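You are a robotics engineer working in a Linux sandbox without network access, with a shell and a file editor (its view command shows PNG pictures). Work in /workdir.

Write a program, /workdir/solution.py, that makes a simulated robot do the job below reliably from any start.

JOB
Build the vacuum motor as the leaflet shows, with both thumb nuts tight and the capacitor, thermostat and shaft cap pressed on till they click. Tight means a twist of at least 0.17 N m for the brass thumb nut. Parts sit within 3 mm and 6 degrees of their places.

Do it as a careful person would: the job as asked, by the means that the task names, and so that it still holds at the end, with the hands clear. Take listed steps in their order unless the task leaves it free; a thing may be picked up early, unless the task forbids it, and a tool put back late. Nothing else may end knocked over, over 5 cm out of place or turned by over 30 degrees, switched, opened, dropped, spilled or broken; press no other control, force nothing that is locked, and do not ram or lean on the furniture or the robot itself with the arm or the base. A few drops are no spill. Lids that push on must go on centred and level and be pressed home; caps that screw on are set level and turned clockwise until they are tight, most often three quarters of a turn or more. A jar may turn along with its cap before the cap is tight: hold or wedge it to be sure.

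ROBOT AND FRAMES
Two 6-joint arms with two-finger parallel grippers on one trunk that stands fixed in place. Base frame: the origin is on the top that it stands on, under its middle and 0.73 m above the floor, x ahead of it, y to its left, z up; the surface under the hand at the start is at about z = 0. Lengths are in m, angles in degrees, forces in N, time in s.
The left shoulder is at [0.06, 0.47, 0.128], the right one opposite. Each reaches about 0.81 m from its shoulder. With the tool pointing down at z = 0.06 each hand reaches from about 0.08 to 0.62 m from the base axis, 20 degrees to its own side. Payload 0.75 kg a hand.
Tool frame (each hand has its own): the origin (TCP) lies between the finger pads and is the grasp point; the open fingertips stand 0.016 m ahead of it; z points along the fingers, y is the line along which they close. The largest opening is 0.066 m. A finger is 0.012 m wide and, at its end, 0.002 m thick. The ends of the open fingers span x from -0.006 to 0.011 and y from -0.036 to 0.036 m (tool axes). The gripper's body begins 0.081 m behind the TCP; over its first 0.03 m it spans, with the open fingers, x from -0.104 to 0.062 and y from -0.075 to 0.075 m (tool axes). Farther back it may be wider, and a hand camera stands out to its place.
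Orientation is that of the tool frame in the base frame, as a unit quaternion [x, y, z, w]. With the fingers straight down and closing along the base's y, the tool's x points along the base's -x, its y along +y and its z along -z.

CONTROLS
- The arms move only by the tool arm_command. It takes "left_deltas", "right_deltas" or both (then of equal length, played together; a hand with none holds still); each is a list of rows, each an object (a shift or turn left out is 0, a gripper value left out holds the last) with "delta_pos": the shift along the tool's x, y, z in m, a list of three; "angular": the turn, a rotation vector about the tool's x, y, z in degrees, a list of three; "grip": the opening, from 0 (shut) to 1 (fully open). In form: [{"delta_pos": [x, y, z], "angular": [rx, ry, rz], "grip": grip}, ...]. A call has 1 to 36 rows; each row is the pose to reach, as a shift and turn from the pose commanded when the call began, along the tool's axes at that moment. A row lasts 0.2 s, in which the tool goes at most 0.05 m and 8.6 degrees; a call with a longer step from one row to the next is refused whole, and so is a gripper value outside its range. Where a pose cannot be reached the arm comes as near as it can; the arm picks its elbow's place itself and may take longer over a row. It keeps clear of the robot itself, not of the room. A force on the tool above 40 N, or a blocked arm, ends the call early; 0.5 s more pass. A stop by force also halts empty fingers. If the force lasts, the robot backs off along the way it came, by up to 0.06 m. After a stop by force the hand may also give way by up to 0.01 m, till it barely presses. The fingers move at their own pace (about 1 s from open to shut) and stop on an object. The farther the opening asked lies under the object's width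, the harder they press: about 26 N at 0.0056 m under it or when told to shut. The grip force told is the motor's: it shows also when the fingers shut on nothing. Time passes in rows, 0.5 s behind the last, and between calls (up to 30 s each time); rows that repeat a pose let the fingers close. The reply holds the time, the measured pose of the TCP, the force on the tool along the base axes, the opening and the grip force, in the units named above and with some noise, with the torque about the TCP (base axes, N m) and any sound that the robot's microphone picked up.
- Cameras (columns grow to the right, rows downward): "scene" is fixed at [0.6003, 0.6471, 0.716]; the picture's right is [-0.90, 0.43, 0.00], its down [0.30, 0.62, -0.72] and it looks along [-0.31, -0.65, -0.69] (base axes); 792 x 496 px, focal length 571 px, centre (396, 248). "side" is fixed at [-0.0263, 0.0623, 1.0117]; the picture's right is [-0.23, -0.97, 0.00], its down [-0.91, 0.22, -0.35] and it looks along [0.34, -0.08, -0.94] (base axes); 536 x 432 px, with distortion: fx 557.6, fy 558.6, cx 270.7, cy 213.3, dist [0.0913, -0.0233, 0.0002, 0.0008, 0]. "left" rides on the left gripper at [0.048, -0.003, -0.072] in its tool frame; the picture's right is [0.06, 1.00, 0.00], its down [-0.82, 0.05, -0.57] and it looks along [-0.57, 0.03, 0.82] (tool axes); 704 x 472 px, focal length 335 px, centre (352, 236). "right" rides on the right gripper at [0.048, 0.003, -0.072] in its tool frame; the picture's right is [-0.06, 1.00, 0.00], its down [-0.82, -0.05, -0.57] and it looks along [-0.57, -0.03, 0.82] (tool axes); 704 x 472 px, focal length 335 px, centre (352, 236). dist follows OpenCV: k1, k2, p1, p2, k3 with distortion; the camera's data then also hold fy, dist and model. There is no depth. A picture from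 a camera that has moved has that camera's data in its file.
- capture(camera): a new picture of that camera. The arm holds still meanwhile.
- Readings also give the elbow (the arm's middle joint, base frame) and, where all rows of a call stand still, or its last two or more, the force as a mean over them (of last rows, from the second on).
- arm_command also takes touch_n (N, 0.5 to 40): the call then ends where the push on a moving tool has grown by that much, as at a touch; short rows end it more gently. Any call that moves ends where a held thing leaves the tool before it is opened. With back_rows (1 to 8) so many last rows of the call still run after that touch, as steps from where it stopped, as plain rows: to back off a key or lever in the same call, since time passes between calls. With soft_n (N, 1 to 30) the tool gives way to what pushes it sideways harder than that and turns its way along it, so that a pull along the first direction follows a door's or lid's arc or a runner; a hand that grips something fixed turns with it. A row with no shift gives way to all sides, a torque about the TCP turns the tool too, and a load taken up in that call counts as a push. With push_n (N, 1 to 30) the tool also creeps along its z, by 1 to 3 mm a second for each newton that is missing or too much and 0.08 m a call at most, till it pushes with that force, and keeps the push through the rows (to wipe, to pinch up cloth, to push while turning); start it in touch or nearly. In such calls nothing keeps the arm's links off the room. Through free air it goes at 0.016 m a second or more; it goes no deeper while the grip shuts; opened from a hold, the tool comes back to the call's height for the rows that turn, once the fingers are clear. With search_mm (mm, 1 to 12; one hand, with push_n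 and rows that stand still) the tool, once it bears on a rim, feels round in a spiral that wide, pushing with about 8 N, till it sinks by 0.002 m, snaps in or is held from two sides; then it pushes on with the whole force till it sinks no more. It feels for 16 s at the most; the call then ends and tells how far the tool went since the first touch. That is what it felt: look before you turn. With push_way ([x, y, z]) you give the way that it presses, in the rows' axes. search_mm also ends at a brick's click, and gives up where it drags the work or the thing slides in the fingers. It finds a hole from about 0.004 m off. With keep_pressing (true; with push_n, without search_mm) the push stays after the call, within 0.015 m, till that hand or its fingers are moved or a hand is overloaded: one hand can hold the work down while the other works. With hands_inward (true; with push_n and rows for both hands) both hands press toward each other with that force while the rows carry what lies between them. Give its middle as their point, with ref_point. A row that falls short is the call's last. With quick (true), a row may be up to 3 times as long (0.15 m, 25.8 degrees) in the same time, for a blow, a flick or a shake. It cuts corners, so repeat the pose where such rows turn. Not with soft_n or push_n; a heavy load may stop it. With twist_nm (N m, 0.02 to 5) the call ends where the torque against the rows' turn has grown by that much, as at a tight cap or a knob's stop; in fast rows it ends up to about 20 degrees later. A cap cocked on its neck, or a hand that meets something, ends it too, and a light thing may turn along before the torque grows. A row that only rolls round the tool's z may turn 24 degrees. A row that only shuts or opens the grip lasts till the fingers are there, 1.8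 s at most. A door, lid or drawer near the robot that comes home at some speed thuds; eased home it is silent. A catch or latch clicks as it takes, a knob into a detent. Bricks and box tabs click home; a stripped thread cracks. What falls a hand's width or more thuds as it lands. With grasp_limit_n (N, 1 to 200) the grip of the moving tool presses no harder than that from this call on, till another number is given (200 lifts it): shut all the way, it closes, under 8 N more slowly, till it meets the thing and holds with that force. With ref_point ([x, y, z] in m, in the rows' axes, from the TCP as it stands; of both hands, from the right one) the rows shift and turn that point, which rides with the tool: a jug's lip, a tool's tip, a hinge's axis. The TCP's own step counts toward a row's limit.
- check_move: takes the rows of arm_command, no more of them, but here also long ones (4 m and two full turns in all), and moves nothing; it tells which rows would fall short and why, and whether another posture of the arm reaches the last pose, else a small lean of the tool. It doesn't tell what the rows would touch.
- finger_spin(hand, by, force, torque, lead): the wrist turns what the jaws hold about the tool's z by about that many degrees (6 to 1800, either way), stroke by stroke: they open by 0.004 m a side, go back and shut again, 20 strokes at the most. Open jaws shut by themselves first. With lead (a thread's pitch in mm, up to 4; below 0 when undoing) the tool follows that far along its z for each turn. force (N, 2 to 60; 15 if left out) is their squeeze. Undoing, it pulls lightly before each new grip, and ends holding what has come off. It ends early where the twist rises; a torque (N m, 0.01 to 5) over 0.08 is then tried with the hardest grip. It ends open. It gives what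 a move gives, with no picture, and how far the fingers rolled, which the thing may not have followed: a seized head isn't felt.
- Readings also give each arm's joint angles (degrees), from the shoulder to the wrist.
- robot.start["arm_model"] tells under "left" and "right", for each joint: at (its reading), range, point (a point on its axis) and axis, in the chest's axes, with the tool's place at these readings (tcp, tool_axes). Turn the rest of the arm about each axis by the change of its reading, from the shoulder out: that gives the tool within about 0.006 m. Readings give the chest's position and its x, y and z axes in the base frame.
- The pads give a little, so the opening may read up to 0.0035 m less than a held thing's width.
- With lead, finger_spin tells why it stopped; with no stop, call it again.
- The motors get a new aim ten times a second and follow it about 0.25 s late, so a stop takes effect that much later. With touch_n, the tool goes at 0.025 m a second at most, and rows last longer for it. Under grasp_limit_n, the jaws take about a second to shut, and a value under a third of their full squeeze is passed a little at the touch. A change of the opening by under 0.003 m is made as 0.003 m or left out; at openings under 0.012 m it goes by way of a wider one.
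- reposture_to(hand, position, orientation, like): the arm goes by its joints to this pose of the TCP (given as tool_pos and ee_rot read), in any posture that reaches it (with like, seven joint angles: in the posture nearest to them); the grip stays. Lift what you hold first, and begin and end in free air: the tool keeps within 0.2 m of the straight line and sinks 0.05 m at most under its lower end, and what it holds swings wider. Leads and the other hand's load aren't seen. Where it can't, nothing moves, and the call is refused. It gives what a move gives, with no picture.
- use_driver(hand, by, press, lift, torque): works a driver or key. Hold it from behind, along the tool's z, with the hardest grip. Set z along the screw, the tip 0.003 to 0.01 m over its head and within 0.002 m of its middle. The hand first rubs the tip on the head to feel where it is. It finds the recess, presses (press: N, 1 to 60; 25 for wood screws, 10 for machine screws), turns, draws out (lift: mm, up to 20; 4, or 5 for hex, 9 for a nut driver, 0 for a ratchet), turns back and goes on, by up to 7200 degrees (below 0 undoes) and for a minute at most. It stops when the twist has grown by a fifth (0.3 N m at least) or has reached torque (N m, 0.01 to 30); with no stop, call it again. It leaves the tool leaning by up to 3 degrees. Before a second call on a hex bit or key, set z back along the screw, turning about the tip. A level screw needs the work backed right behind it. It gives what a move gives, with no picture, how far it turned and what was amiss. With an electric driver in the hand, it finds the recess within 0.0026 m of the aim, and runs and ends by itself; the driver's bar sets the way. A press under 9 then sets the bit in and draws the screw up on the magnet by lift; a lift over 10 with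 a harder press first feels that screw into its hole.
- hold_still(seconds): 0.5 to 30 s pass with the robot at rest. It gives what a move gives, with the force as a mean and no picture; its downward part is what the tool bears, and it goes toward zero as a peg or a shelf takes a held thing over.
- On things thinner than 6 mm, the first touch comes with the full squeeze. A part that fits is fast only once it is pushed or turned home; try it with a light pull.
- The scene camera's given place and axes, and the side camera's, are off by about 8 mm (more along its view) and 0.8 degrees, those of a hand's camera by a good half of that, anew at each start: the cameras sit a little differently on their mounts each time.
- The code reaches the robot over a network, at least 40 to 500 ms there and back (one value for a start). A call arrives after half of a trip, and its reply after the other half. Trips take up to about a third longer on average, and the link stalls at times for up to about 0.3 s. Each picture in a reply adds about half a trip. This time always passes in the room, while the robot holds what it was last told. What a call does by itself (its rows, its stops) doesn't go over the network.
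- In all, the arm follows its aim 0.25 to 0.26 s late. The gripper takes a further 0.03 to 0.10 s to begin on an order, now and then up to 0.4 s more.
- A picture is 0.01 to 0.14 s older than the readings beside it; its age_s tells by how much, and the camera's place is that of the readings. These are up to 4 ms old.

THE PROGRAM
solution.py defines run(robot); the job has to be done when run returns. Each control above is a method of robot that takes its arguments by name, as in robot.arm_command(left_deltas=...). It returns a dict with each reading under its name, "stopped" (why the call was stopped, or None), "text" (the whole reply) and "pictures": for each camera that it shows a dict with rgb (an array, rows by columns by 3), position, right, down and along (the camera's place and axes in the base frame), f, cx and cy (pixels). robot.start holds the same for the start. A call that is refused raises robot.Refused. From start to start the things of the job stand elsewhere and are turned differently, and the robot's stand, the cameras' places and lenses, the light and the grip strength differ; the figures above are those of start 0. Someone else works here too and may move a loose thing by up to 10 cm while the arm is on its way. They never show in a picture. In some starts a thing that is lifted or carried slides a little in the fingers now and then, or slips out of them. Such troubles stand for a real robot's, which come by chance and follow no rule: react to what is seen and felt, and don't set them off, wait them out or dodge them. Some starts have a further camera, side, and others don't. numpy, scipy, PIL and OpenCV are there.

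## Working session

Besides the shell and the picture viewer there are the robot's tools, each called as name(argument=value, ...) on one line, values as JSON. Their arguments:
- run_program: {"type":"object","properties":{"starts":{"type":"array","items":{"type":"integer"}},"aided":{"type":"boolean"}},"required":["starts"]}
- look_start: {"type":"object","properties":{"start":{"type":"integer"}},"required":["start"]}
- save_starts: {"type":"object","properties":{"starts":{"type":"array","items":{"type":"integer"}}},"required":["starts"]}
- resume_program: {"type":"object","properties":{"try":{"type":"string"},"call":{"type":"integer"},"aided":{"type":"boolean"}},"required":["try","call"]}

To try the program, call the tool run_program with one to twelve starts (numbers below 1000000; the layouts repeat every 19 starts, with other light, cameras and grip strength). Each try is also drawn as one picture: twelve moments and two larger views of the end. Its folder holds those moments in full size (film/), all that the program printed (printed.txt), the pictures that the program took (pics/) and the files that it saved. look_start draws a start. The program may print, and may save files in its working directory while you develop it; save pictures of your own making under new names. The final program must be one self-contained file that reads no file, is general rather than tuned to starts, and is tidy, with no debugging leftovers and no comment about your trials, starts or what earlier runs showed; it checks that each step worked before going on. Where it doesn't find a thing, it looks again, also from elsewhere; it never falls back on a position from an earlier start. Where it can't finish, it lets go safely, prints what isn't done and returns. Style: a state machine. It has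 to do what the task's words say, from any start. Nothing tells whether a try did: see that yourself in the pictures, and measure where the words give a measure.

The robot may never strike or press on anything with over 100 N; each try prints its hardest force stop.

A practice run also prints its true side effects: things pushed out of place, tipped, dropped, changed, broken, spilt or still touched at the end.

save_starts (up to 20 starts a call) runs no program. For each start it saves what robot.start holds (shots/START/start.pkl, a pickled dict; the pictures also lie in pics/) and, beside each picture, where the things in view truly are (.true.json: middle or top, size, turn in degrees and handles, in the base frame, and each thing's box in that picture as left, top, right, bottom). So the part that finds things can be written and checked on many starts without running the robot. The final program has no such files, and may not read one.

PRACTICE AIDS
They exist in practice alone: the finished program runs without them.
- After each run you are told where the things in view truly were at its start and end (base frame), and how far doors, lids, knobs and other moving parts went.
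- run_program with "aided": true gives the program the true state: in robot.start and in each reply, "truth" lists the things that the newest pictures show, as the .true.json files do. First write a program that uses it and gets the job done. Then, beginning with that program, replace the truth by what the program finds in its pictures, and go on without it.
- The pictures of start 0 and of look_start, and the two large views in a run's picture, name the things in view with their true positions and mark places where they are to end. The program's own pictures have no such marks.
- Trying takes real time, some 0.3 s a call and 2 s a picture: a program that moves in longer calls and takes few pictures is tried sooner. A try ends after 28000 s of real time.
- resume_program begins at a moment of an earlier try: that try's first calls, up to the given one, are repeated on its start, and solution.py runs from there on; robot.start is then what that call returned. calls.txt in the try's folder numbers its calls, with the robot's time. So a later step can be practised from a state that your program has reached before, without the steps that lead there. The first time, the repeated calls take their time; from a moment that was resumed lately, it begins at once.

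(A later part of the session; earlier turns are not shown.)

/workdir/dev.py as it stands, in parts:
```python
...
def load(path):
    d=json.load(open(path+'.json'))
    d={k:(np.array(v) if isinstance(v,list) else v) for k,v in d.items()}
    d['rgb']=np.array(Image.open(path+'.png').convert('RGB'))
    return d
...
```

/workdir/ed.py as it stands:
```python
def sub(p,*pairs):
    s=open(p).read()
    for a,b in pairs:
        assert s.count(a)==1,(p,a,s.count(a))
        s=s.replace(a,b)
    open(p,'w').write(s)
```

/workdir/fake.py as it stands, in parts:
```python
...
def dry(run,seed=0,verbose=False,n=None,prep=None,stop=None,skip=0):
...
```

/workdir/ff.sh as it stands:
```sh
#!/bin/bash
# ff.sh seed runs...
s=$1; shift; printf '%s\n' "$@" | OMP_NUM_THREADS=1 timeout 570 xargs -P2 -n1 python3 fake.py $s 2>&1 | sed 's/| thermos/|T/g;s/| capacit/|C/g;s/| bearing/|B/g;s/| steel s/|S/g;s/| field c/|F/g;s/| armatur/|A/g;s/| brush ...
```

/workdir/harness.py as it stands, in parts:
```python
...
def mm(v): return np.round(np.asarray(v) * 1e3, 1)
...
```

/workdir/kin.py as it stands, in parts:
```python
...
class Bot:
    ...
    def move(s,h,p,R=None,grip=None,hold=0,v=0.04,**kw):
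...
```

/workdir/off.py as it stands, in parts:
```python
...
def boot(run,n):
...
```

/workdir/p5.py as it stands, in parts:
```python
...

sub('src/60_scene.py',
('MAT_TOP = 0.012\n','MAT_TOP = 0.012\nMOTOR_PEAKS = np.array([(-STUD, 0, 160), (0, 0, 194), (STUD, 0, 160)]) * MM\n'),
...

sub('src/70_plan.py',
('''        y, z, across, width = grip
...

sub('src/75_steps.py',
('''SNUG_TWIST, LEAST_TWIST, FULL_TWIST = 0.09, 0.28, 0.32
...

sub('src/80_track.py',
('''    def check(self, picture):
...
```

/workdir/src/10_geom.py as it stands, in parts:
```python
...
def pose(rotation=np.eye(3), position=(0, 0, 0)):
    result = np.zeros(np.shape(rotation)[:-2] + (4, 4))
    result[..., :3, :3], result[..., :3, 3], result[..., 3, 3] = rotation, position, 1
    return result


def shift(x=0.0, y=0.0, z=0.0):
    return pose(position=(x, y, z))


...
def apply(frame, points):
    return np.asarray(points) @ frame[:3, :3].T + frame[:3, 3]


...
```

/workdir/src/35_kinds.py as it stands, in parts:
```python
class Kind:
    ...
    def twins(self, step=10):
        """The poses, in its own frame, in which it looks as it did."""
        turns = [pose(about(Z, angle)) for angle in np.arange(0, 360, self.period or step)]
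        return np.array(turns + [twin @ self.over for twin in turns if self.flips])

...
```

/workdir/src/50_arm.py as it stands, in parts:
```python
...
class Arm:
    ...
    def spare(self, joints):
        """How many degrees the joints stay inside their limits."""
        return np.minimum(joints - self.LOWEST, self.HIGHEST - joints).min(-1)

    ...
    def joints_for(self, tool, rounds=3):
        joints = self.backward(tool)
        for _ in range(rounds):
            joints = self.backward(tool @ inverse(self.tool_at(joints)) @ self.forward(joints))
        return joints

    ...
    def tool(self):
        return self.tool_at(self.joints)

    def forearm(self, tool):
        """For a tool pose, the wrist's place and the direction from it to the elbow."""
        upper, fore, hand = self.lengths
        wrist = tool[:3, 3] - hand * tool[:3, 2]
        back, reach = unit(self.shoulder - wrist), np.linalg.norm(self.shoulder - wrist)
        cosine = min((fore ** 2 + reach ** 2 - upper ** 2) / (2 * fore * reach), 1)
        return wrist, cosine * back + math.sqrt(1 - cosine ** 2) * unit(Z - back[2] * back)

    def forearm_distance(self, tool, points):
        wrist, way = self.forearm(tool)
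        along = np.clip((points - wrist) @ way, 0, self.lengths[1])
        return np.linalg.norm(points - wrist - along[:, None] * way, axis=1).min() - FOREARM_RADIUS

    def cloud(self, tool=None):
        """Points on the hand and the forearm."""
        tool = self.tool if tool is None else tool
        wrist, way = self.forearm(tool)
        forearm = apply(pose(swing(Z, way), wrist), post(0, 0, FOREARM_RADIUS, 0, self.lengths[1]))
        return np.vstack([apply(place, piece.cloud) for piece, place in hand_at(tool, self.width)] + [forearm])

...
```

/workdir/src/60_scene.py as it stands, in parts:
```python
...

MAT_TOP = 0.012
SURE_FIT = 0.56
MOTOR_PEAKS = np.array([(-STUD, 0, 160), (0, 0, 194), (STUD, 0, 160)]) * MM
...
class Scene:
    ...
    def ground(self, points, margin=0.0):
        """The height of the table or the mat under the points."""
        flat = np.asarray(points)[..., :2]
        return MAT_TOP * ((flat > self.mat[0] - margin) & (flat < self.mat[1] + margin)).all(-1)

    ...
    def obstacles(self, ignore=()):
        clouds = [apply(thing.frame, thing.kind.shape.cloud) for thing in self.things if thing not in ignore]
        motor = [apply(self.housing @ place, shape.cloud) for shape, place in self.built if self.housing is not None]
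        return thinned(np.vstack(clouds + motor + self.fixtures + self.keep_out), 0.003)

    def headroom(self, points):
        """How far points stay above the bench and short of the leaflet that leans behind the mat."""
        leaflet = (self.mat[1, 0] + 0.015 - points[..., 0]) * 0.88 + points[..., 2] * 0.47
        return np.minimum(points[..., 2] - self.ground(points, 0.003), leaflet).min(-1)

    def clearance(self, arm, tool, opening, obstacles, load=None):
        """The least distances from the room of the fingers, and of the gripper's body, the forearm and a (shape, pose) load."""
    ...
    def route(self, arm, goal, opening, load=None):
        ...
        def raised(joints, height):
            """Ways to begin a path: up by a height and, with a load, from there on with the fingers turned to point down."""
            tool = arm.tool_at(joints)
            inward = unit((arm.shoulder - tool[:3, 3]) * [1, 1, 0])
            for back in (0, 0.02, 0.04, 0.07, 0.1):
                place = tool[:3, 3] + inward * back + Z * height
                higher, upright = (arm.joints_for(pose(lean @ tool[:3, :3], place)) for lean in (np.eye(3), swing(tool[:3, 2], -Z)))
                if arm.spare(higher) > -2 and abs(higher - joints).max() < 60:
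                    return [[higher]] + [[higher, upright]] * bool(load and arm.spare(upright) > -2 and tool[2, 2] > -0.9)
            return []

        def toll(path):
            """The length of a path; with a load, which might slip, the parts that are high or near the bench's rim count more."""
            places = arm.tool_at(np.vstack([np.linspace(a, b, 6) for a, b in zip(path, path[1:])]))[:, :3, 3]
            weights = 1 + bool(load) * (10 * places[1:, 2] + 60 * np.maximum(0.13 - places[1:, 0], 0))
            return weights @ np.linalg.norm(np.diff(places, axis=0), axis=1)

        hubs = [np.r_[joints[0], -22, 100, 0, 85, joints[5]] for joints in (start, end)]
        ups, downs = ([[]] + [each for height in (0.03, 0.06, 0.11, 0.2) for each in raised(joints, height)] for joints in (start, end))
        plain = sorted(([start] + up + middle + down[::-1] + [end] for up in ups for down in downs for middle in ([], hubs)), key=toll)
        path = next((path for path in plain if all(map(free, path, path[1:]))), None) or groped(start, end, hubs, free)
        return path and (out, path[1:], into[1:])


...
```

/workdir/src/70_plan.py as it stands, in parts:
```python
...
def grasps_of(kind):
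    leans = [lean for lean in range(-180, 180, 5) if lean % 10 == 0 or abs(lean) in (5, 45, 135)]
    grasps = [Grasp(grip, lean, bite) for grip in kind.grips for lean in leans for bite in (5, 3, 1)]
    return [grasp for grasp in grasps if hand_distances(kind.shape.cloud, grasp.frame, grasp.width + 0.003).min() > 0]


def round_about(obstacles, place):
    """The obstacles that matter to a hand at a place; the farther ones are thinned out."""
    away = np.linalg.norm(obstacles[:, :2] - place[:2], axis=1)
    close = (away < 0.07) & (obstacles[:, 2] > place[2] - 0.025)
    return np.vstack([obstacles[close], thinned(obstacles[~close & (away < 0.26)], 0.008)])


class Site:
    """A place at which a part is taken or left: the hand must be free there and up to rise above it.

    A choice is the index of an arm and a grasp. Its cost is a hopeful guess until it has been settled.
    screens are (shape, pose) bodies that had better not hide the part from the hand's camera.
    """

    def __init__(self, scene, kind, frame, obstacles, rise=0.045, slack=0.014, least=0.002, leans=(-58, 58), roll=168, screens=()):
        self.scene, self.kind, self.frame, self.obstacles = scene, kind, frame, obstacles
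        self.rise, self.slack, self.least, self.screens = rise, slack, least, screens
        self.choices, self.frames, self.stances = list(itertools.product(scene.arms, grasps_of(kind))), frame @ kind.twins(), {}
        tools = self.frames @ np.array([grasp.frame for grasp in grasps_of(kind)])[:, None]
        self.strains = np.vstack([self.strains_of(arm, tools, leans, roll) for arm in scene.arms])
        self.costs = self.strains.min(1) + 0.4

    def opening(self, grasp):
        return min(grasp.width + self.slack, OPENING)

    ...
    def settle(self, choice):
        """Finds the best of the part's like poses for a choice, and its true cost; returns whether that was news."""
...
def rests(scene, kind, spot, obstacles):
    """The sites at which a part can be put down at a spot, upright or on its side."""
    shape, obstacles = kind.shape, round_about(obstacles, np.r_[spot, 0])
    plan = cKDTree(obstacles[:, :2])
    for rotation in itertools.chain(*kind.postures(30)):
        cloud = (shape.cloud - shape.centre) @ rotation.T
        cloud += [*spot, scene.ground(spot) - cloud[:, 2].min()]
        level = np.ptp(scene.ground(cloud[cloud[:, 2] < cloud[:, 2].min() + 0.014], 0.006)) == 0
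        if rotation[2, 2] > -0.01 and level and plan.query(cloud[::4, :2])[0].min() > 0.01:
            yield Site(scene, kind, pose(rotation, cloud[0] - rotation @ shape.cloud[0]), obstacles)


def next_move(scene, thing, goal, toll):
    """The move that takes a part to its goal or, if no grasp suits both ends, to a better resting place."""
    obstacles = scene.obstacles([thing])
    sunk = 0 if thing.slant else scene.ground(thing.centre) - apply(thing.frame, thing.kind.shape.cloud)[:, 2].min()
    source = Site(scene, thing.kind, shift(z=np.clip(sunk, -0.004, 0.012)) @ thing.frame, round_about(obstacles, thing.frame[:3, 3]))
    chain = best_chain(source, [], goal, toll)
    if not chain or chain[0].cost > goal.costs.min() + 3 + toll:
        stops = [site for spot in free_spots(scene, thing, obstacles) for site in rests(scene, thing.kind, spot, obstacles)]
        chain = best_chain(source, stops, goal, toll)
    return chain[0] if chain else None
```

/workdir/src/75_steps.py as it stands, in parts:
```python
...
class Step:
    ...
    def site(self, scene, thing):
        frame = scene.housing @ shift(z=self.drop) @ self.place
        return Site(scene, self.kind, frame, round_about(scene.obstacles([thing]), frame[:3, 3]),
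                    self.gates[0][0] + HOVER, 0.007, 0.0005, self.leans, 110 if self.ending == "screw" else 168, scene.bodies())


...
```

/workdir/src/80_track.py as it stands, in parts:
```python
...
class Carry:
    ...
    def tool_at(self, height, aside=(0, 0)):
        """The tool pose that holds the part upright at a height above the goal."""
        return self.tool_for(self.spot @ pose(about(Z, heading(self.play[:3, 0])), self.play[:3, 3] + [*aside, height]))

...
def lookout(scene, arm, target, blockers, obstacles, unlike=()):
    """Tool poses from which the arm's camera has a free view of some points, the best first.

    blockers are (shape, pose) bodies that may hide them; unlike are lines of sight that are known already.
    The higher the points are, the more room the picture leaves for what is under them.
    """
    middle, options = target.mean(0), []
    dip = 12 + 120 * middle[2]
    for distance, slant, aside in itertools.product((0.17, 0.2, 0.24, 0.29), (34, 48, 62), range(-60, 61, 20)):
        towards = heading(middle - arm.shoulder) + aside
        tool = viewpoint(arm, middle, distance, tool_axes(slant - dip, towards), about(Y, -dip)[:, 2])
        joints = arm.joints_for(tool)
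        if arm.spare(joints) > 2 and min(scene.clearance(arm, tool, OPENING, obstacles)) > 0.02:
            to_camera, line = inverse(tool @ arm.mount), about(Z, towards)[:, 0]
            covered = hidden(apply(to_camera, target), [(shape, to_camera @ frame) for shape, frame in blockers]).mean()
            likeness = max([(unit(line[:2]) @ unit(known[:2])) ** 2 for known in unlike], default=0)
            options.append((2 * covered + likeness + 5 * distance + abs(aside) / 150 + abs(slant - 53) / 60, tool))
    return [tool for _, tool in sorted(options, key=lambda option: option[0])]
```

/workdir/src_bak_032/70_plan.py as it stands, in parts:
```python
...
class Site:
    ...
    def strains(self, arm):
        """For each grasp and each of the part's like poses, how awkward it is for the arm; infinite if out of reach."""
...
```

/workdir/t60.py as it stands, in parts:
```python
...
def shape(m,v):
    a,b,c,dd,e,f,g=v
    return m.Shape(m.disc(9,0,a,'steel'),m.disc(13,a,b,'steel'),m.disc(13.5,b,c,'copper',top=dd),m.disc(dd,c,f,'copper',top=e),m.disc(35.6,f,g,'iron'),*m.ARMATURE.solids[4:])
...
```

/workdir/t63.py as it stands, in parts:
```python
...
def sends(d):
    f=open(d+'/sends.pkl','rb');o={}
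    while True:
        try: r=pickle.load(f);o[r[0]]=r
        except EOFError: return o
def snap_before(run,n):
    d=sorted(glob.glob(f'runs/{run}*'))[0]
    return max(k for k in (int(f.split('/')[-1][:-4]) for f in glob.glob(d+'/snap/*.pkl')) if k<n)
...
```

View /workdir/runs/045_start54/film.png

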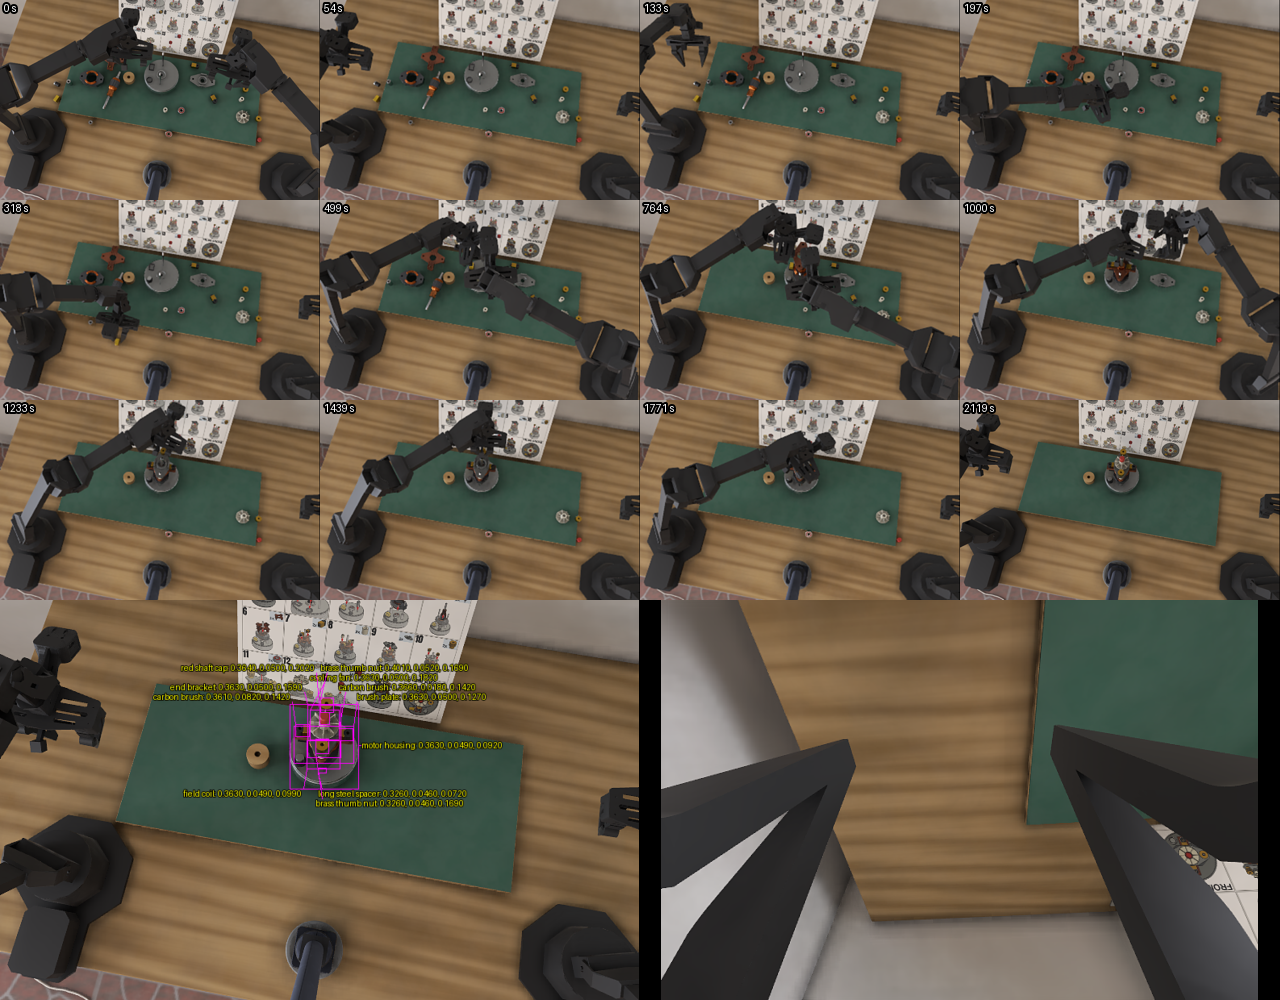

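```bash
cd /workdir && cat > t84.py <<'E'
from t63 import *
np.set_printoptions(precision=0,suppress=True,linewidth=200)
run='045_start54';m,job,d=boot(run,snap_before(run,1172));S=sends(d);a=job.move.arm
s=S[1177];print('q0',s[2],'aim0',s[3]);j=s[2];t=a.tool_at(j);w,way=a.forearm(t);print('  ',m.mm(t[:3,3]),t[:3,2].round(2)*100,'wrist',m.mm(w),'elbow',m.mm(w+way*a.lengths[1]))
print(s[4])
E
python3 t84.py; ls runs/045_start54/film; python3 - <<'E'
import pickle
d=pickle.load(open('/workdir/shots/0/start.pkl','rb')) if __import__('os').path.exists('/workdir/shots/0/start.pkl') else None
print(d['arm_model']['right'] if d else None)
E
```

```text
q0 [ -42.3  -10.8  117.3   13.6   94.  -155. ] aim0 [ -42.3  -11.3  116.9   13.6   94.  -155. ]
   [ 268.3 -587.4  167.7] [ -1.  40. -91.] wrist [ 271.1 -668.1  350.4] elbow [  61.  -471.   433.9]
[[ -42.   -11.8  116.4   13.4   94.3 -154.8]
 [ -38.2  -13.1  116.2   12.3   94.6 -143.7]
 [ -34.3  -14.3  116.    11.2   94.9 -132.7]
 [ -30.4  -15.6  115.8   10.1   95.2 -121.6]
 [ -26.5  -16.9  115.6    8.9   95.5 -110.5]
 [ -22.6  -18.1  115.4    7.8   95.8  -99.4]
 [ -18.8  -19.4  115.1    6.7   96.2  -88.3]
 [ -14.9  -20.7  114.9    5.6   96.5  -77.2]
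 [ -11.   -21.9  114.7    4.4   96.8  -66.1]
 [  -7.1  -23.2  114.5    3.3   97.1  -55. ]
 [  -3.2  -24.4  114.3    2.2   97.4  -43.9]
 [   0.6  -25.7  114.1    1.1   97.7  -32.8]
 [   4.5  -27.   113.9   -0.1   98.1  -21.7]
 [   8.4  -28.2  113.6   -1.2   98.4  -10.6]
 [  12.3  -29.5  113.4   -2.3   98.7    0.5]
 [  16.2  -30.8  113.2   -3.5   99.    11.5]
 [  16.2  -30.8  113.2   -3.5   99.    11.5]]
00_0s.png
01_54s.png
02_133s.png
03_197s.png
04_318s.png
05_499s.png
06_764s.png
07_1000s.png
08_1233s.png
09_1439s.png
10_1771s.png
11_2119s.png
{'at': [20.61, -10.13, 0.0, 98.76, -0.13, 92.13, 20.46], 'range': [[-175.0, 175.0], [-104.0, 70.0], [0.0, 0.0], [2.0, 178.0], [-175.0, 175.0], [-105.0, 126.0], [-175.0, 175.0]], 'point': [[0.06, -0.47, -0.048], [0.06, -0.47, 0.0], [0.06, -0.47, 0.0], [0.0655, -0.4679, 0.3058], [0.2526, -0.3976, 0.3106], [0.3462, -0.3624, 0.313], [0.345, -0.3631, 0.2083]], 'axis': [[0.0, 0.0, 1.0], [-0.352, 0.936, 0.0], [0.0, 0.0, 0.0], [-0.352, 0.936, 0.0], [0.9357, 0.3519, 0.024], [-0.352, 0.936, -0.0023], [-0.0115, -0.0067, -0.9999]], 'slides': [False, False, False, False, False, False, False], 'tcp': [0.344, -0.3637, 0.1133], 'tool_axes': [[-0.9999, -0.0018, 0.0107], [-0.0018, 1.0, -0.0067], [-0.0107, -0.0067, -0.9999]]}
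```

```bash
cd /workdir && cat src/35_kinds.py && python3 - <<'E'
from ed import sub
sub('src/60_scene.py',
('''        """How far points stay above the bench and short of the leaflet that leans behind the mat."""
        leaflet = (self.mat[1, 0] + 0.015 - points[..., 0]) * 0.88 + points[..., 2] * 0.47
        return np.minimum(points[..., 2] - self.ground(points, 0.003), leaflet).min(-1)
''','''        """How far points stay above the bench, within its width and short of the leaflet that leans behind the mat."""
        x, y, z = points.T
        return np.min([z - self.ground(points, 0.003), BENCH_SIDE - abs(y), (self.mat[1, 0] + 0.015 - x) * 0.88 + z * 0.47])
'''),
('MAT_TOP = 0.012\n','MAT_TOP, BENCH_SIDE = 0.012, 0.62\n'),
('''        def toll(path):''','''        def middles(a, b):
            """Ways to join a path's ends: directly, by way of a high posture or, with a load, with the fingers on a straight line."""
            tools = arm.tool_at(np.linspace(a, b, 8))
            tools[:, :3, 3] = np.linspace(tools[0, :3, 3], tools[-1, :3, 3], 8)
            line = arm.joints_for(tools) if load else None
            return [[], hubs] + ([list(line[1:-1])] if load and arm.spare(line).min() > -2 and abs(np.diff(line, axis=0)).max() < 60 else [])

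        def toll(path):'''),
('(10 * places[1:, 2] + 60 * np.maximum(0.13 - places[1:, 0], 0))','(10 * places[1:, 2] + 200 * np.maximum(0.14 - places[1:, 0], 0))'),
('''sorted(([start] + up + middle + down[::-1] + [end] for up in ups for down in downs for middle in ([], hubs)), key=toll)''',
 '''sorted((up + middle + down[::-1] for up in ups for down in downs for middle in middles(up[-1], down[-1])), key=toll)'''),
('''([[]] + [each for height in (0.03, 0.06, 0.11, 0.2) for each in raised(joints, height)] for joints in (start, end))''',
 '''([[joints]] + [each for height in (0.03, 0.06, 0.11, 0.2) for each in raised(joints, height)] for joints in (start, end))'''),
('''return [[higher]] + [[higher, upright]] * bool''','''return [[joints, higher]] + [[joints, higher, upright]] * bool'''),
)
sub('src/80_track.py',
('''+ abs(aside) / 150 + abs(slant - 53) / 60, tool))''','''+ abs(aside) / 150 + abs(slant - 53) / 60 + max(abs(joints[0]) - 90, 0) / 30, tool))'''))
E
grep -n "headroom" src/*.py
```

```text
class Kind:
    """A sort of part.

    It looks the same after a turn by period about its z (0: by any angle) and, if it flips, upside down.
    It can rest with any of ups pointing up. keys are the paints that give it away.
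    Each grip is the y and z of a place to pinch, the axis along which the fingers close, and the width there.
    Its weight in newtons is given where the arm sags under it.
    """

    def __init__(self, name, count, shape, keys, ups, grips, period=0, flips=False, weight=0):
        self.name, self.count, self.shape, self.keys = name, count, shape, keys
        self.ups, self.grips, self.period, self.flips, self.weight = ups, grips, period, flips, weight
        self.over = shift(*shape.centre) @ pose(about(Y, 180)) @ shift(*-shape.centre)

    def postures(self, step):
        """For each way in which it can rest on a level top, rotations that cover its headings."""
        for up in self.ups:
            full = (self.period or step) if abs(up[2]) > 0.99 else 180 if self.flips and self.period < 360 else 360
            yield [about(Z, yaw) @ swing(up, Z) for yaw in np.arange(0, full, step)]

    @functools.lru_cache(maxsize=None)
    def twins(self, step=10):
        """The poses, in its own frame, in which it looks as it did."""
        turns = [pose(about(Z, angle)) for angle in np.arange(0, 360, self.period or step)]
        return np.array(turns + [twin @ self.over for twin in turns if self.flips])

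    def nearest_twin(self, frame, other):
        """Of the poses that look like the frame, the one that is turned least from the other."""
        twins = frame @ self.twins()
        twin = twins[np.argmax((twins[:, :3, :3] * other[:3, :3]).sum((1, 2)))]
        return twin if self.period else pose(swing(other[:3, 2], twin[:3, 2]) @ other[:3, :3], twin[:3, 3])

    def difference(self, a, b):
        """By how many degrees two of its poses differ visibly."""
        return math.degrees(np.linalg.norm(gap(self.nearest_twin(a, b), b)[3:]))


class Thing:
    """A loose part; slant tells by how many degrees it is propped up on the mat's edge, mark how sure its top is."""

    def __init__(self, kind, frame, slant=0, mark=0.0):
        self.kind, self.frame, self.slant, self.mark = kind, frame, slant, mark

    @property
    def centre(self):
        return apply(self.frame, self.kind.shape.centre)

    @property
    def marked(self):
        """Whether its top is known, which for the capacitor takes a look at its print."""
        return self.kind.shape is not CAPACITOR or self.mark > 0.04


KINDS = {kind.name: kind for kind in (
    Kind("thermostat", 1, THERMOSTAT, ("black", "steel"), (Z, -Z, X), [(0, 18, Y, 15.6)]),
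    Kind("capacitor", 1, CAPACITOR, ("yellow",), (Z, X, Y), [(0, 19, Y, 12.5), (0, 19, X, 20), (0, 12, Z, 24), (0, 12, -Z, 24)], 180),
    Kind("bearing", 2, BEARING, ("red", "steel"), (Z, X), [(0, 10.5, Y, 26)], 0, True),
    Kind("steel spacer", 2, SPACER, ("steel",), (Z, X), [(0, 23, Y, 16)], 0, True),
    Kind("field coil", 1, COIL, ("copper",), (Z, Y), [(0, 22, Y, 55.4)], 180, True, 2.5),
    Kind("armature", 1, ARMATURE, ("copper",), (X,), [(0, 91, Y, 22.3), (0, 55, Y, 35.6)], weight=2.5),
    Kind("brush plate", 1, PLATE, ("brown",), (Z, -Z), [(33, 23, X, 24.2), (33, 23, -X, 24.2)], 180),
    Kind("brush", 2, BRUSH, ("brass",), (Z, X), [(-9, 13, X, 16), (-9, 13, -X, 16)], 360, True),
    Kind("nylon spacer", 2, NYLON, ("white",), (Z, X), [(0, 12, Y, 16)], 0, True),
    Kind("end bracket", 1, BRACKET, ("grey",), (Z, -Z), [(0, 9, Y, 53.4)], 180),
    Kind("thumb nut", 2, NUT, ("brass",), (Z, -Z, X), [(0, 17, Y, 22)]),
    Kind("fan", 1, FAN, ("white",), (Z, -Z), [(0, 20.5, Y, 19.2)], 45),
    Kind("shaft cap", 1, CAP, ("red",), (Z, -Z, X), [(0, 10, Y, 17.2)]),
    Kind("stand", 1, STAND, ("wood",), (Z,), []))}
src/60_scene.py:119:    def headroom(self, points):
src/60_scene.py:128:        fingers = min(fingers, self.headroom(apply(tool, finger_corners)) + 0.002)
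src/60_scene.py:129:        body = min(body, self.headroom(apply(tool, body_corners)))
src/60_scene.py:135:            body = min(body, outside.T.max(0).min(), self.headroom(apply(frame, shape.cloud)))
src/90_job.py:138:        tool = shift(z=max(-0.002 - self.scene.headroom(apply(tool, np.vstack(hand_corners(arm.width)))), 0)) @ tool
```

```bash
cd /workdir && grep -n "\.frame\b" src/70_plan.py | grep -i "self.frame\b"; grep -n "goal\.frame\|source\.frame\|target\.frame\|site\.frame" src/*.py harness.py fake.py; python3 - <<'E'
from ed import sub
sub('src/70_plan.py',
('''    """A place at which a part is taken or left: the hand must be free there and up to rise above it.
''','''    """A place at which a part is taken or left, in any of some like poses: the hand must be free there and up to rise above it.
'''),
('def __init__(self, scene, kind, frame, obstacles, rise','def __init__(self, scene, kind, frames, obstacles, rise'),
('self.scene, self.kind, self.frame, self.obstacles = scene, kind, frame, obstacles','self.scene, self.kind, self.frames, self.obstacles = scene, kind, frames, obstacles'),
('self.choices, self.frames, self.stances = list(itertools.product(scene.arms, grasps_of(kind))), frame @ kind.twins(), {}','self.choices, self.stances = list(itertools.product(scene.arms, grasps_of(kind))), {}'),
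('tools = self.frames @ np.array','tools = frames @ np.array'),
('pose(rotation, cloud[0] - rotation @ shape.cloud[0]), obstacles)','pose(rotation, cloud[0] - rotation @ shape.cloud[0]) @ kind.twins(), obstacles)'),
('''    source = Site(scene, thing.kind, shift(z=np.clip(sunk, -0.004, 0.012)) @ thing.frame, round_about(obstacles, thing.frame[:3, 3]))
''','''    frames = shift(z=np.clip(sunk, -0.004, 0.012)) @ thing.frame @ thing.kind.twins()
    source = Site(scene, thing.kind, frames, round_about(obstacles, thing.frame[:3, 3]))
'''))
sub('src/75_steps.py',
('''        frame = scene.housing @ shift(z=self.drop) @ self.place
        return Site(scene, self.kind, frame, round_about(scene.obstacles([thing]), frame[:3, 3]),''',
'''        frames = scene.housing @ shift(z=self.drop) @ self.place @ self.kind.twins()
        return Site(scene, self.kind, frames[frames[:, 2, 2] > 0], round_about(scene.obstacles([thing]), frames[0, :3, 3]),'''))
E
./ff.sh 1 045_start54 045_start51 027 029 045_start59 045_start49 045_start55 045_start58
```

```text
11:        self.frame = pose(axes, np.array([0, y, z]) * MM - axes @ (TIP - bite * MM * Z))
38:        self.scene, self.kind, self.frame, self.obstacles = scene, kind, frame, obstacles
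045_start54 1 cpu31 sim351 |T l140 ^15/9x-1 l50 l10* |C l-120 STUDY views0 views0 [study! there is no way to the part] |C STUDY views0 views0 [study! there is no way to the part] |C STUDY views0 views0 [study! there is no way to the part] |C STUDY views0 views0 [study! there is no way to the part] |C STUDY views0 views0 [study! there is no way to the part]
Traceback (most recent call last):
  File "/workdir/fake.py", line 84, in <module>
    for a in sys.argv[2:]: dry(a,int(sys.argv[1]))
                           ~~~^^^^^^^^^^^^^^^^^^^^
  File "/workdir/fake.py", line 9, in dry
    m,job,d=boot(run,n or first_snap(run));rng=np.random.default_rng(seed)
                          ~~~~~~~~~~^^^^^
  File "/workdir/fake.py", line 6, in first_snap
    return sorted(int(f.split('/')[-1][:-4]) for f in glob.glob(d+'/snap/*.pkl'))[1]
           ~~~~~~~~~~~~~~~~~~~~~~~~~~~~~~~~~~~~~~~~~~~~~~~~~~~~~~~~~~~~~~~~~~~~~~^^^
IndexError: list index out of range
029 1 cpu12 sim340 |N r10 l5* ^30/8x14 sweep105 |N [choose! the part was not found] |N [choose! the part was not found] |N [choose! the part was not found] |N [choose! the part was not found] |N [choose! the part was not found]
045_start51 1 cpu63 sim1143 |T l90 l-45 l10* |C l50 l10* |B l40* ^30/20x26 |S l30* |S l30* |F l5* |A l-80 l40* ^36/12x27 |P l10* l10* |b r10* ^26/8x22 |b r-20* |n r20* RRT3:1s |n r50* |E r20* |N r10 l10* ^30/8x20 sweep96 |N r140 r50 r5* sweep93 |B l20* |f r20* |c r20*
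045_start49 1 cpu22 sim236 |T l40 views0 STUDY views0 views0 [study! there is no way to the part] |T STUDY views0 views0 [study! there is no way to the part] |T STUDY views0 views0 [study! there is no way to the part] |T STUDY views0 views0 [study! there is no way to the part] |T STUDY views0 views0 [study! there is no way to the part]
045_start59 1 cpu75 sim1070 |T l50 l10* |C l-180 <plan 17s> l-45 l10* |B l40* ^27/17x28 <bring 8s> |S l30* |S l30* |F l5* |A r40* ^33/9x31 |P l10* ^32/8x28 |b l10* ^29/10x28 |b r10 l10* ^26/8x16 |n l30* |n r20* |E l10* |N l5* ^30/8x22 sweep96 |N r10 l5* sweep66 |B r30* |f l30* |c l30*
045_start55 1 cpu68 sim842 |T l-50 ^15/8x19 l10* |C l5 <plan 18s> l-45 l10* |B l-40* ^22/12x21 |S l30* |S l20* |F l10* |A l40* ^33/9x32 |P l20* |b r10* ^29/10x28 |b STUDY [plan! no grasp was found] |b STUDY [plan! no grasp was found] |b STUDY [plan! no grasp was found] |b STUDY [plan! no grasp was found] |b STUDY [plan! no grasp was found]
045_start58 1 cpu61 sim823 |T l-90 l-30* RRT5:2s ^20/9x17 |C l-40(7) RRT5:2s ^18/11x18 l10* |B r-30* ^30/20x12 |S l-40* |S l20* |F l5* |A l-50* ^32/9x27 |P l10* |b r0* ^26/7x23 |b STUDY [plan! no grasp was found] |b STUDY [plan! no grasp was found] |b STUDY [plan! no grasp was found] |b STUDY [plan! no grasp was found] |b STUDY [plan! no grasp was found]
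```

```bash
cd /workdir && cat > t85.py <<'E'
from fake import *
run,seed=sys.argv[1],int(sys.argv[2])
m,job,out=dry(run,seed,verbose=True)
print(' '.join(out));t=job.thing
print(t.kind.name,m.mm(t.centre),t.frame[:3,:3].round(2),t.slant,'mat',job.scene.mat,'housing',m.mm(job.scene.housing[:3,3]))
for o in job.scene.things: 
    if np.linalg.norm(o.centre-t.centre)<.09: print(o.kind.name,m.mm(o.centre),o.slant)
for a in job.arms: print(a.name,a.joints.round(0),m.mm(a.tool[:3,3]))
E
for r in "045_start54 1" "045_start49 1"; do python3 t85.py $r & done; wait; for r in "045_start55 1" "045_start58 1"; do python3 t85.py $r & done; wait
```

```text
| thermos l40 views0 STUDY views0 views0 [study! there is no way to the part]
thermostat [164.  332.9   7.3] [[ 0.  -0.8 -0.5]
 [ 0.   0.5 -0.8]
 [ 1.  -0.   0. ]] 0 mat [[ 0.2 -0.3]
 [ 0.5  0.4]] housing [267.5  40.5  12. ]
thermostat [164.  332.9   7.3] 0
left [-87.   4. 134.  25.  85.  23.] [156.5 317.   71. ]
right [ 15. -31. 114.   0.  97.  15.] [ 245.9 -419.   251.9]
| thermos l140 ^15/9x-1 l50 l10* | capacit l-120 STUDY views0 views0 [study! there is no way to the part]
capacitor [217.5 434.9  10.1] [[ 0.   0.4  0.9]
 [-0.   0.9 -0.4]
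 [-1.  -0.   0. ]] 0 mat [[ 0.2 -0.3]
 [ 0.5  0.4]] housing [373.3  52.5  12. ]
steel spacer [287.4 398.   28.2] 0
capacitor [217.5 434.9  10.1] 0
left [-15.  -4. 135.   1.  82.   7.] [219.6 435.2  64. ]
right [ 16. -30. 114.  -3.  98.  12.] [ 250.3 -418.7  249.2]
| thermos l-50 ^15/8x19 l10* | capacit l5 <plan 18s> l-45 l10* | bearing l-40* ^22/12x21 | steel s l30* | steel s l20* | field c l10* | armatur l40* ^33/9x32 | brush p l20* | brush r10* ^29/10x28 | brush STUDY [plan! no grasp was found]
brush [ 520.1 -201.5    8.9] [[-1.   0.2 -0. ]
 [-0.2 -1.  -0. ]
 [-0.  -0.   1. ]] 0 mat [[ 0.2 -0.4]
 [ 0.5  0.4]] housing [321.3  -8.1  12. ]
brush [ 520.1 -201.5    8.9] 0
left [-14. -32. 115.  -4.  95. -14.] [249.8 420.5 248.3]
right [ 46.  27.  86. -37.  64.  93.] [ 479.5 -185.3   89.4]
| thermos l-90 l-30* RRT5:2s ^20/9x17 | capacit l-40(7) RRT5:2s ^18/11x18 l10* | bearing r-30* ^30/20x12 | steel s l-40* | steel s l20* | field c l5* | armatur l-50* ^32/9x27 | brush p l10* | brush r0* ^26/7x23 | brush STUDY [plan! no grasp was found]
brush [451.6  -2.   19.4] [[-0.   0.1 -1. ]
 [ 0.   1.   0.1]
 [ 1.  -0.  -0. ]] 0 mat [[ 0.2 -0.4]
 [ 0.5  0.4]] housing [265.8  -9.1  12. ]
brush [451.6  -2.   19.4] 0
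left [-15. -30. 114.   1.  94. -13.] [249.9 419.8 251.4]
right [ 57.  52.  34. -18.  88.  69.] [429.3   1.3 104.5]
```

```bash
cd /workdir && for r in 55 58; do grep -n "seen brush\|move \|STUDY\|CHOOSE brush\|TROUBLE" runs/045_start$r/log.txt | awk '/CHOOSE brush cpu/{f=1} /CHOOSE nylon/{f=0} f' | head -14 | cut -c1-170; done; for r in 49 54; do grep -n "seen \|move \|STUDY\|CHOOSE\|TROUBLE" runs/045_start$r/log.txt | head -22 | cut -c1-170; done
```

```text
550:443 803s CHOOSE brush cpu211 14:14 187MB
552:443 803s   move right lean 10 16.0 cost 1.6 goal
554:449 813s     seen brush q1.44 lead 0.86 n0 at [454.8 -66.2  17.5] moved [ 0.3  1.1 -3.3] 3deg tilt 1 
602:478 867s CHOOSE brush cpu222 14:16 171MB
604:478 867s   move right lean -20 16.0 cost 4.5 goal
606:483 879s     seen brush q1.35 lead 0.80 n0 at [ 511.6 -198.7   18. ] moved [-0.8 -0.6 -2.6] 5deg tilt 0 
657:508 920s   move left lean 20 16.0 cost 2.1 goal
709:538 981s   move right lean 10 16.0 cost 1.1 goal
756:570 1028s   move left lean 20 53.4 cost 2.2 goal
834:606 1093s   move right lean 10 22.0 cost 0.9 [160.   0.   0.]
854:626 1130s   move left lean 5 22.0 cost 1.1 goal
957:793 1364s   move right lean 5 22.0 cost 1.0 goal
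1061:953 1595s   move left lean 20 26.0 cost 2.0 goal
1135:989 1653s   move right lean 10 19.2 cost 1.3 goal
584:529 1168s CHOOSE brush cpu281 14:22 195MB
586:529 1168s   move right lean -5 16.0 cost 2.3 goal
588:536 1185s     seen brush q1.13 lead 0.67 n0 at [ 303.9 -125.6   18.9] moved [ 0.9 -2.3 -1.6] 1deg tilt 1 
629:561 1235s CHOOSE brush cpu288 14:23 195MB
631:561 1235s   move right lean -10 16.0 cost 3.7 goal
633:569 1260s     seen brush q1.00 lead 0.85 n0 at [451.2  -4.1  19.9] moved [ 0.5 -0.7 -0.5] 1deg tilt 2 
678:593 1314s   move right lean 20 16.0 cost 2.0 goal
736:631 1409s   move right lean 10 16.0 cost 1.1 goal
783:663 1470s   move right lean 10 53.4 cost 1.6 goal
854:700 1543s   move right lean 10 22.0 cost 1.4 goal
1062:997 2043s   move right lean 5 22.0 cost 1.0 goal
1157:1142 2303s   move right lean 20 26.0 cost 3.0 goal
1231:1177 2382s   move right lean 10 19.2 cost 1.1 goal
1284:1208 2446s   move right lean 5 17.2 cost 1.5 goal
2:54 83s CHOOSE thermostat cpu61 13:59 191MB
4:54 83s   move left lean 40 15.6 cost 3.6 [196. 156.  12.]
6:56 118s     seen thermostat q1.51 lead 0.99 n0 at [166.5 332.9  16.5] moved [ 0.6  1.4 -3.4] 1deg tilt 89 
24:71 141s   move left lean 10 15.6 cost 1.4 goal
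26:77 151s     seen thermostat q1.60 lead 1.52 n0 at [199.9 155.8  21.5] moved [ 3.2  0.6 -0.9] 1deg tilt 1 
71:106 192s CHOOSE capacitor cpu69 14:01 197MB
73:106 192s   move left lean -45 20.0 cost 4.3 [256. 240.  12.]
75:114 212s     seen capacitor q1.79 lead 0.88 n0 at [275.8 330.9  19.6] moved [-0.3 -1.2  1.3] 178deg tilt 91 mark 0.19
77:114 212s   move left lean -45 20.0 cost 3.9 [256. 240.  12.]
79:119 229s     seen capacitor q1.43 lead 1.01 n0 at [275.3 332.2  19.3] moved [-0.4  1.3 -0.4] 2deg tilt 90 mark 0.34
97:133 252s   move left lean 10 20.0 cost 1.4 goal
99:138 258s     seen capacitor q1.84 lead 0.82 n0 at [256.4 239.1  24.3] moved [ 0.1 -0.2  1.5] 1deg tilt 1 mark 0.46
159:177 313s CHOOSE bearing cpu85 14:03 206MB
161:177 313s   move left lean -40 26.0 cost 3.2 goal
163:184 326s     seen bearing q1.74 lead 0.22 n0 at [156.4  48.6  12.8] moved [-0.5  0.7 -0.1] 1deg tilt 48 
224:226 386s CHOOSE steel spacer cpu94 14:04 206MB
226:226 386s   move left lean 30 16.0 cost 2.3 goal
228:233 402s     seen steel spacer q1.44 lead 1.37 n0 at [118.  231.7  15.5] moved [ 0.5  1.  -0.5] 1deg tilt 1 
282:267 455s CHOOSE steel spacer cpu100 14:05 206MB
284:267 455s   move left lean 20 16.0 cost 2.7 goal
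286:273 470s     seen steel spacer q1.29 lead 0.35 n0 at [277.4 429.9  15.6] moved [-0.6  0.7 -0.5] 0deg tilt 1 
347:304 521s CHOOSE field coil cpu111 14:07 206MB
2:62 100s CHOOSE thermostat cpu50 13:58 185MB
4:62 100s   move left lean 140 15.6 cost 5.0 [ 89.  156.    7.8]
6:67 136s     seen thermostat q1.61 lead 0.61 n0 at [278.7 454.2   7.1] moved [ 3.   5.2 -3.5] 92deg tilt 89 
7:70 143s     seen thermostat q1.61 lead 0.55 n1 at [278.7 454.2   7.1] moved [ 3.   5.2 -3.5] 92deg tilt 89 
9:70 143s   move left lean 50 15.6 cost 3.6 [244.  96.  12.]
11:74 151s     seen thermostat q1.60 lead 0.86 n1 at [279.  454.5   6.2] moved [ 0.3  0.3 -0.9] 0deg tilt 89 
29:89 182s   move left lean 10 15.6 cost 1.3 goal
31:94 190s     seen thermostat q1.62 lead 1.58 n0 at [243.   93.1  21.2] moved [-0.2 -2.1 -2.1] 1deg tilt 1 
81:128 242s CHOOSE capacitor cpu67 14:01 191MB
83:128 242s   move left lean -120 12.5 cost 2.8 [112. 168.  10.]
85:135 260s     seen capacitor q1.91 lead 0.22 n0 at [218.9 435.1   9.6] moved [ 0.2 -0.3 -0.8] 0deg tilt 90 
103:149 287s   move left lean -45 12.5 cost 3.4 [100. 168.   0.]
105:154 295s     seen capacitor q1.47 lead 0.32 n0 at [ 99.8 168.    8.2] moved [ 0.1 -0.2  0.3] 178deg tilt 89 
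106:156 302s     seen capacitor q1.54 lead 0.51 n1 at [100.4 167.8   7.7] moved [ 0.7 -0.4 -0.2] 179deg tilt 89 mark 0.06
108:156 302s   move left lean -50 12.5 cost 3.4 [100. 168.   0.]
110:160 311s     seen capacitor q0.80 lead 0.41 n1 at [ 96.2 167.8   8.5] moved [-4.2 -0.   0.8] 2deg tilt 89 mark 0.12
128:174 337s   move left lean 10 20.0 cost 1.4 goal
130:179 346s     seen capacitor q1.83 lead 0.81 n0 at [ 99.6 166.7  10.9] moved [-0.2 -0.5  1.7] 1deg tilt 1 mark 0.25
171:204 387s CHOOSE bearing cpu89 14:03 200MB
173:204 387s   move right lean 40 26.0 cost 3.6 goal
175:211 402s     seen bearing q1.88 lead 1.71 n0 at [259.  -44.1  19.1] moved [1.6 1.2 1.6] 1deg tilt 1 
213:235 441s CHOOSE steel spacer cpu96 14:04 200MB
```

```bash
cd /workdir && cat > t86.py <<'E'
from fake import *
run,seed=sys.argv[1],int(sys.argv[2])
m,job,out=dry(run,seed,verbose=True)
t=job.thing;sc=job.scene;print(run,out[-1],m.mm(t.centre),m.mm(sc.mat))
ob=m.round_about(sc.obstacles([t]),t.frame[:3,3])
for name,kw in dict(base={},slack=dict(slack=.008),least=dict(least=.0005),leans=dict(leans=(-72,72)),rise=dict(rise=.03),all=dict(slack=.008,least=.0005,leans=(-72,72),rise=.03)).items():
    s=m.Site(sc,t.kind,t.frame@t.kind.twins(),ob,**kw);n=np.isfinite(s.costs).sum()
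    for c in np.flatnonzero(np.isfinite(s.costs)): s.settle(c)
    ok=np.flatnonzero(np.isfinite(s.costs));print(name,n,len(ok),[(s.choices[c][0].name[0],s.choices[c][1].lean,round(float(s.costs[c]),1)) for c in ok[np.argsort(s.costs[ok])][:6]])
s=m.Site(sc,t.kind,t.frame@t.kind.twins(),ob)
for c in np.argsort(s.costs)[:6]:
    a,g=s.choices[c];tool=s.frames[s.strains[c].argmin()]@g.frame
    print(a.name,g.lean,s.costs[c],a.joints_for(tool).round(0),m.mm(sc.clearance(a,tool,s.opening(g),ob)),m.mm(a.forearm_distance(tool,m.apply(sc.housing,m.MOTOR_PEAKS))))
E
for r in "045_start54 1" "045_start49 1"; do python3 t86.py $r > "v/o_${r// /_}.txt" & done; wait; for r in "045_start55 1" "045_start58 1"; do python3 t86.py $r > "v/o_${r// /_}.txt" & done; wait; cat v/o_045*
```

```text
045_start49 [study! there is no way to the part] [164.  332.9   7.3] [[ 164.6 -337.3]
 [ 462.   418.2]]
base 84 0 []
slack 84 0 []
least 84 0 []
leans 102 0 []
rise 84 0 []
all 102 0 []
left 90 0.95966196 [-55. -19. 153.  -2.  45.  67.] [ -4.3 -11.2] 235.0
left 90 0.9631462 [-55. -18. 153.  -2.  44.  67.] [ -6.3 -11.2] 234.6
left 90 0.96665955 [-55. -18. 153.  -2.  44.  67.] [ -8.3 -11.2] 234.2
left -80 0.99029946 [ -64.  -15.  150.    9.   50. -129.] [-5.  -3.2] 217.6
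left -80 0.99393845 [ -63.  -15.  151.    9.   49. -129.] [-7.  -3.2] 217.4
left -80 0.99763405 [ -63.  -14.  151.    9.   49. -129.] [-9.  -3.2] 217.2
045_start54 [study! there is no way to the part] [217.5 434.9  10.1] [[ 174.4 -336.1]
 [ 472.5  419.5]]
base 198 0 []
slack 198 0 []
least 198 0 []
leans 219 0 []
rise 198 0 []
all 219 0 []
left 90 0.8526649 [-13. -20. 153.  -1.  50.  13.] [-1.5 -4.8] 360.4
left 90 0.85623366 [-13. -20. 153.  -1.  49.  13.] [-3.5 -4.8] 360.1
left 90 0.8598382 [-13. -19. 153.  -1.  48.  13.] [-5.5 -4.8] 359.9
left 80 0.8894532 [-15. -12. 147.   0.  57.  10.] [-2.3  9.2] 337.8
left 80 0.89160514 [-15. -11. 147.   0.  57.  10.] [-4.3  9.2] 337.7
left 80 0.89378035 [-15. -11. 147.   0.  56.  10.] [-6.3  7.8] 337.7
045_start55 [plan! no grasp was found] [ 520.1 -201.5    8.9] [[ 215.9 -387.7]
 [ 514.4  372.9]]
base 143 0 []
slack 143 0 []
least 143 0 []
leans 167 0 []
rise 144 0 []
all 168 0 []
right 10 0.83057976 [ 26.  39.  71.  13.  68. -78.] [ -2.4 -19.1] 237.1
right 10 0.83166337 [ 26.  39.  71.  13.  68. -78.] [ -3.3 -20. ] 236.4
right 10 0.8327689 [ 26.  39.  71.  13.  68. -78.] [ -4.1 -20.9] 235.6
right -170 0.8351079 [ 26.  39.  71.  13.  67. -78.] [ -7.8 -22.9] 235.3
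right -170 0.83627856 [ 26.  39.  71.  13.  67. -78.] [ -9.7 -23.8] 234.6
right -170 0.83747286 [ 26.  40.  71.  13.  67. -78.] [-11.7 -24.6] 233.9
045_start58 [plan! no grasp was found] [451.6  -2.   19.4] [[ 161.1 -386.9]
 [ 460.8  369. ]]
base 0 0 []
slack 0 0 []
least 0 0 []
leans 0 0 []
rise 0 0 []
all 0 0 []
left -180 inf [ -39.   87.   11.  -78.  141. -163.] [ -61.3 -226.8] 204.3
left -180 inf [ -39.   87.   11.  -78.  142. -163.] [ -63.  -228.5] 205.2
left -180 inf [ -39.   87.   11.  -78.  142. -163.] [ -64.8 -230.3] 206.1
left -170 inf [ -41.   87.   11.  -74.  149. -161.] [ -62.3 -226.5] 191.2
left -170 inf [ -41.   87.   11.  -74.  149. -161.] [ -64.  -228.2] 192.1
left -170 inf [ -41.   87.   11.  -74.  149. -161.] [ -65.7 -229.9] 193.0
```

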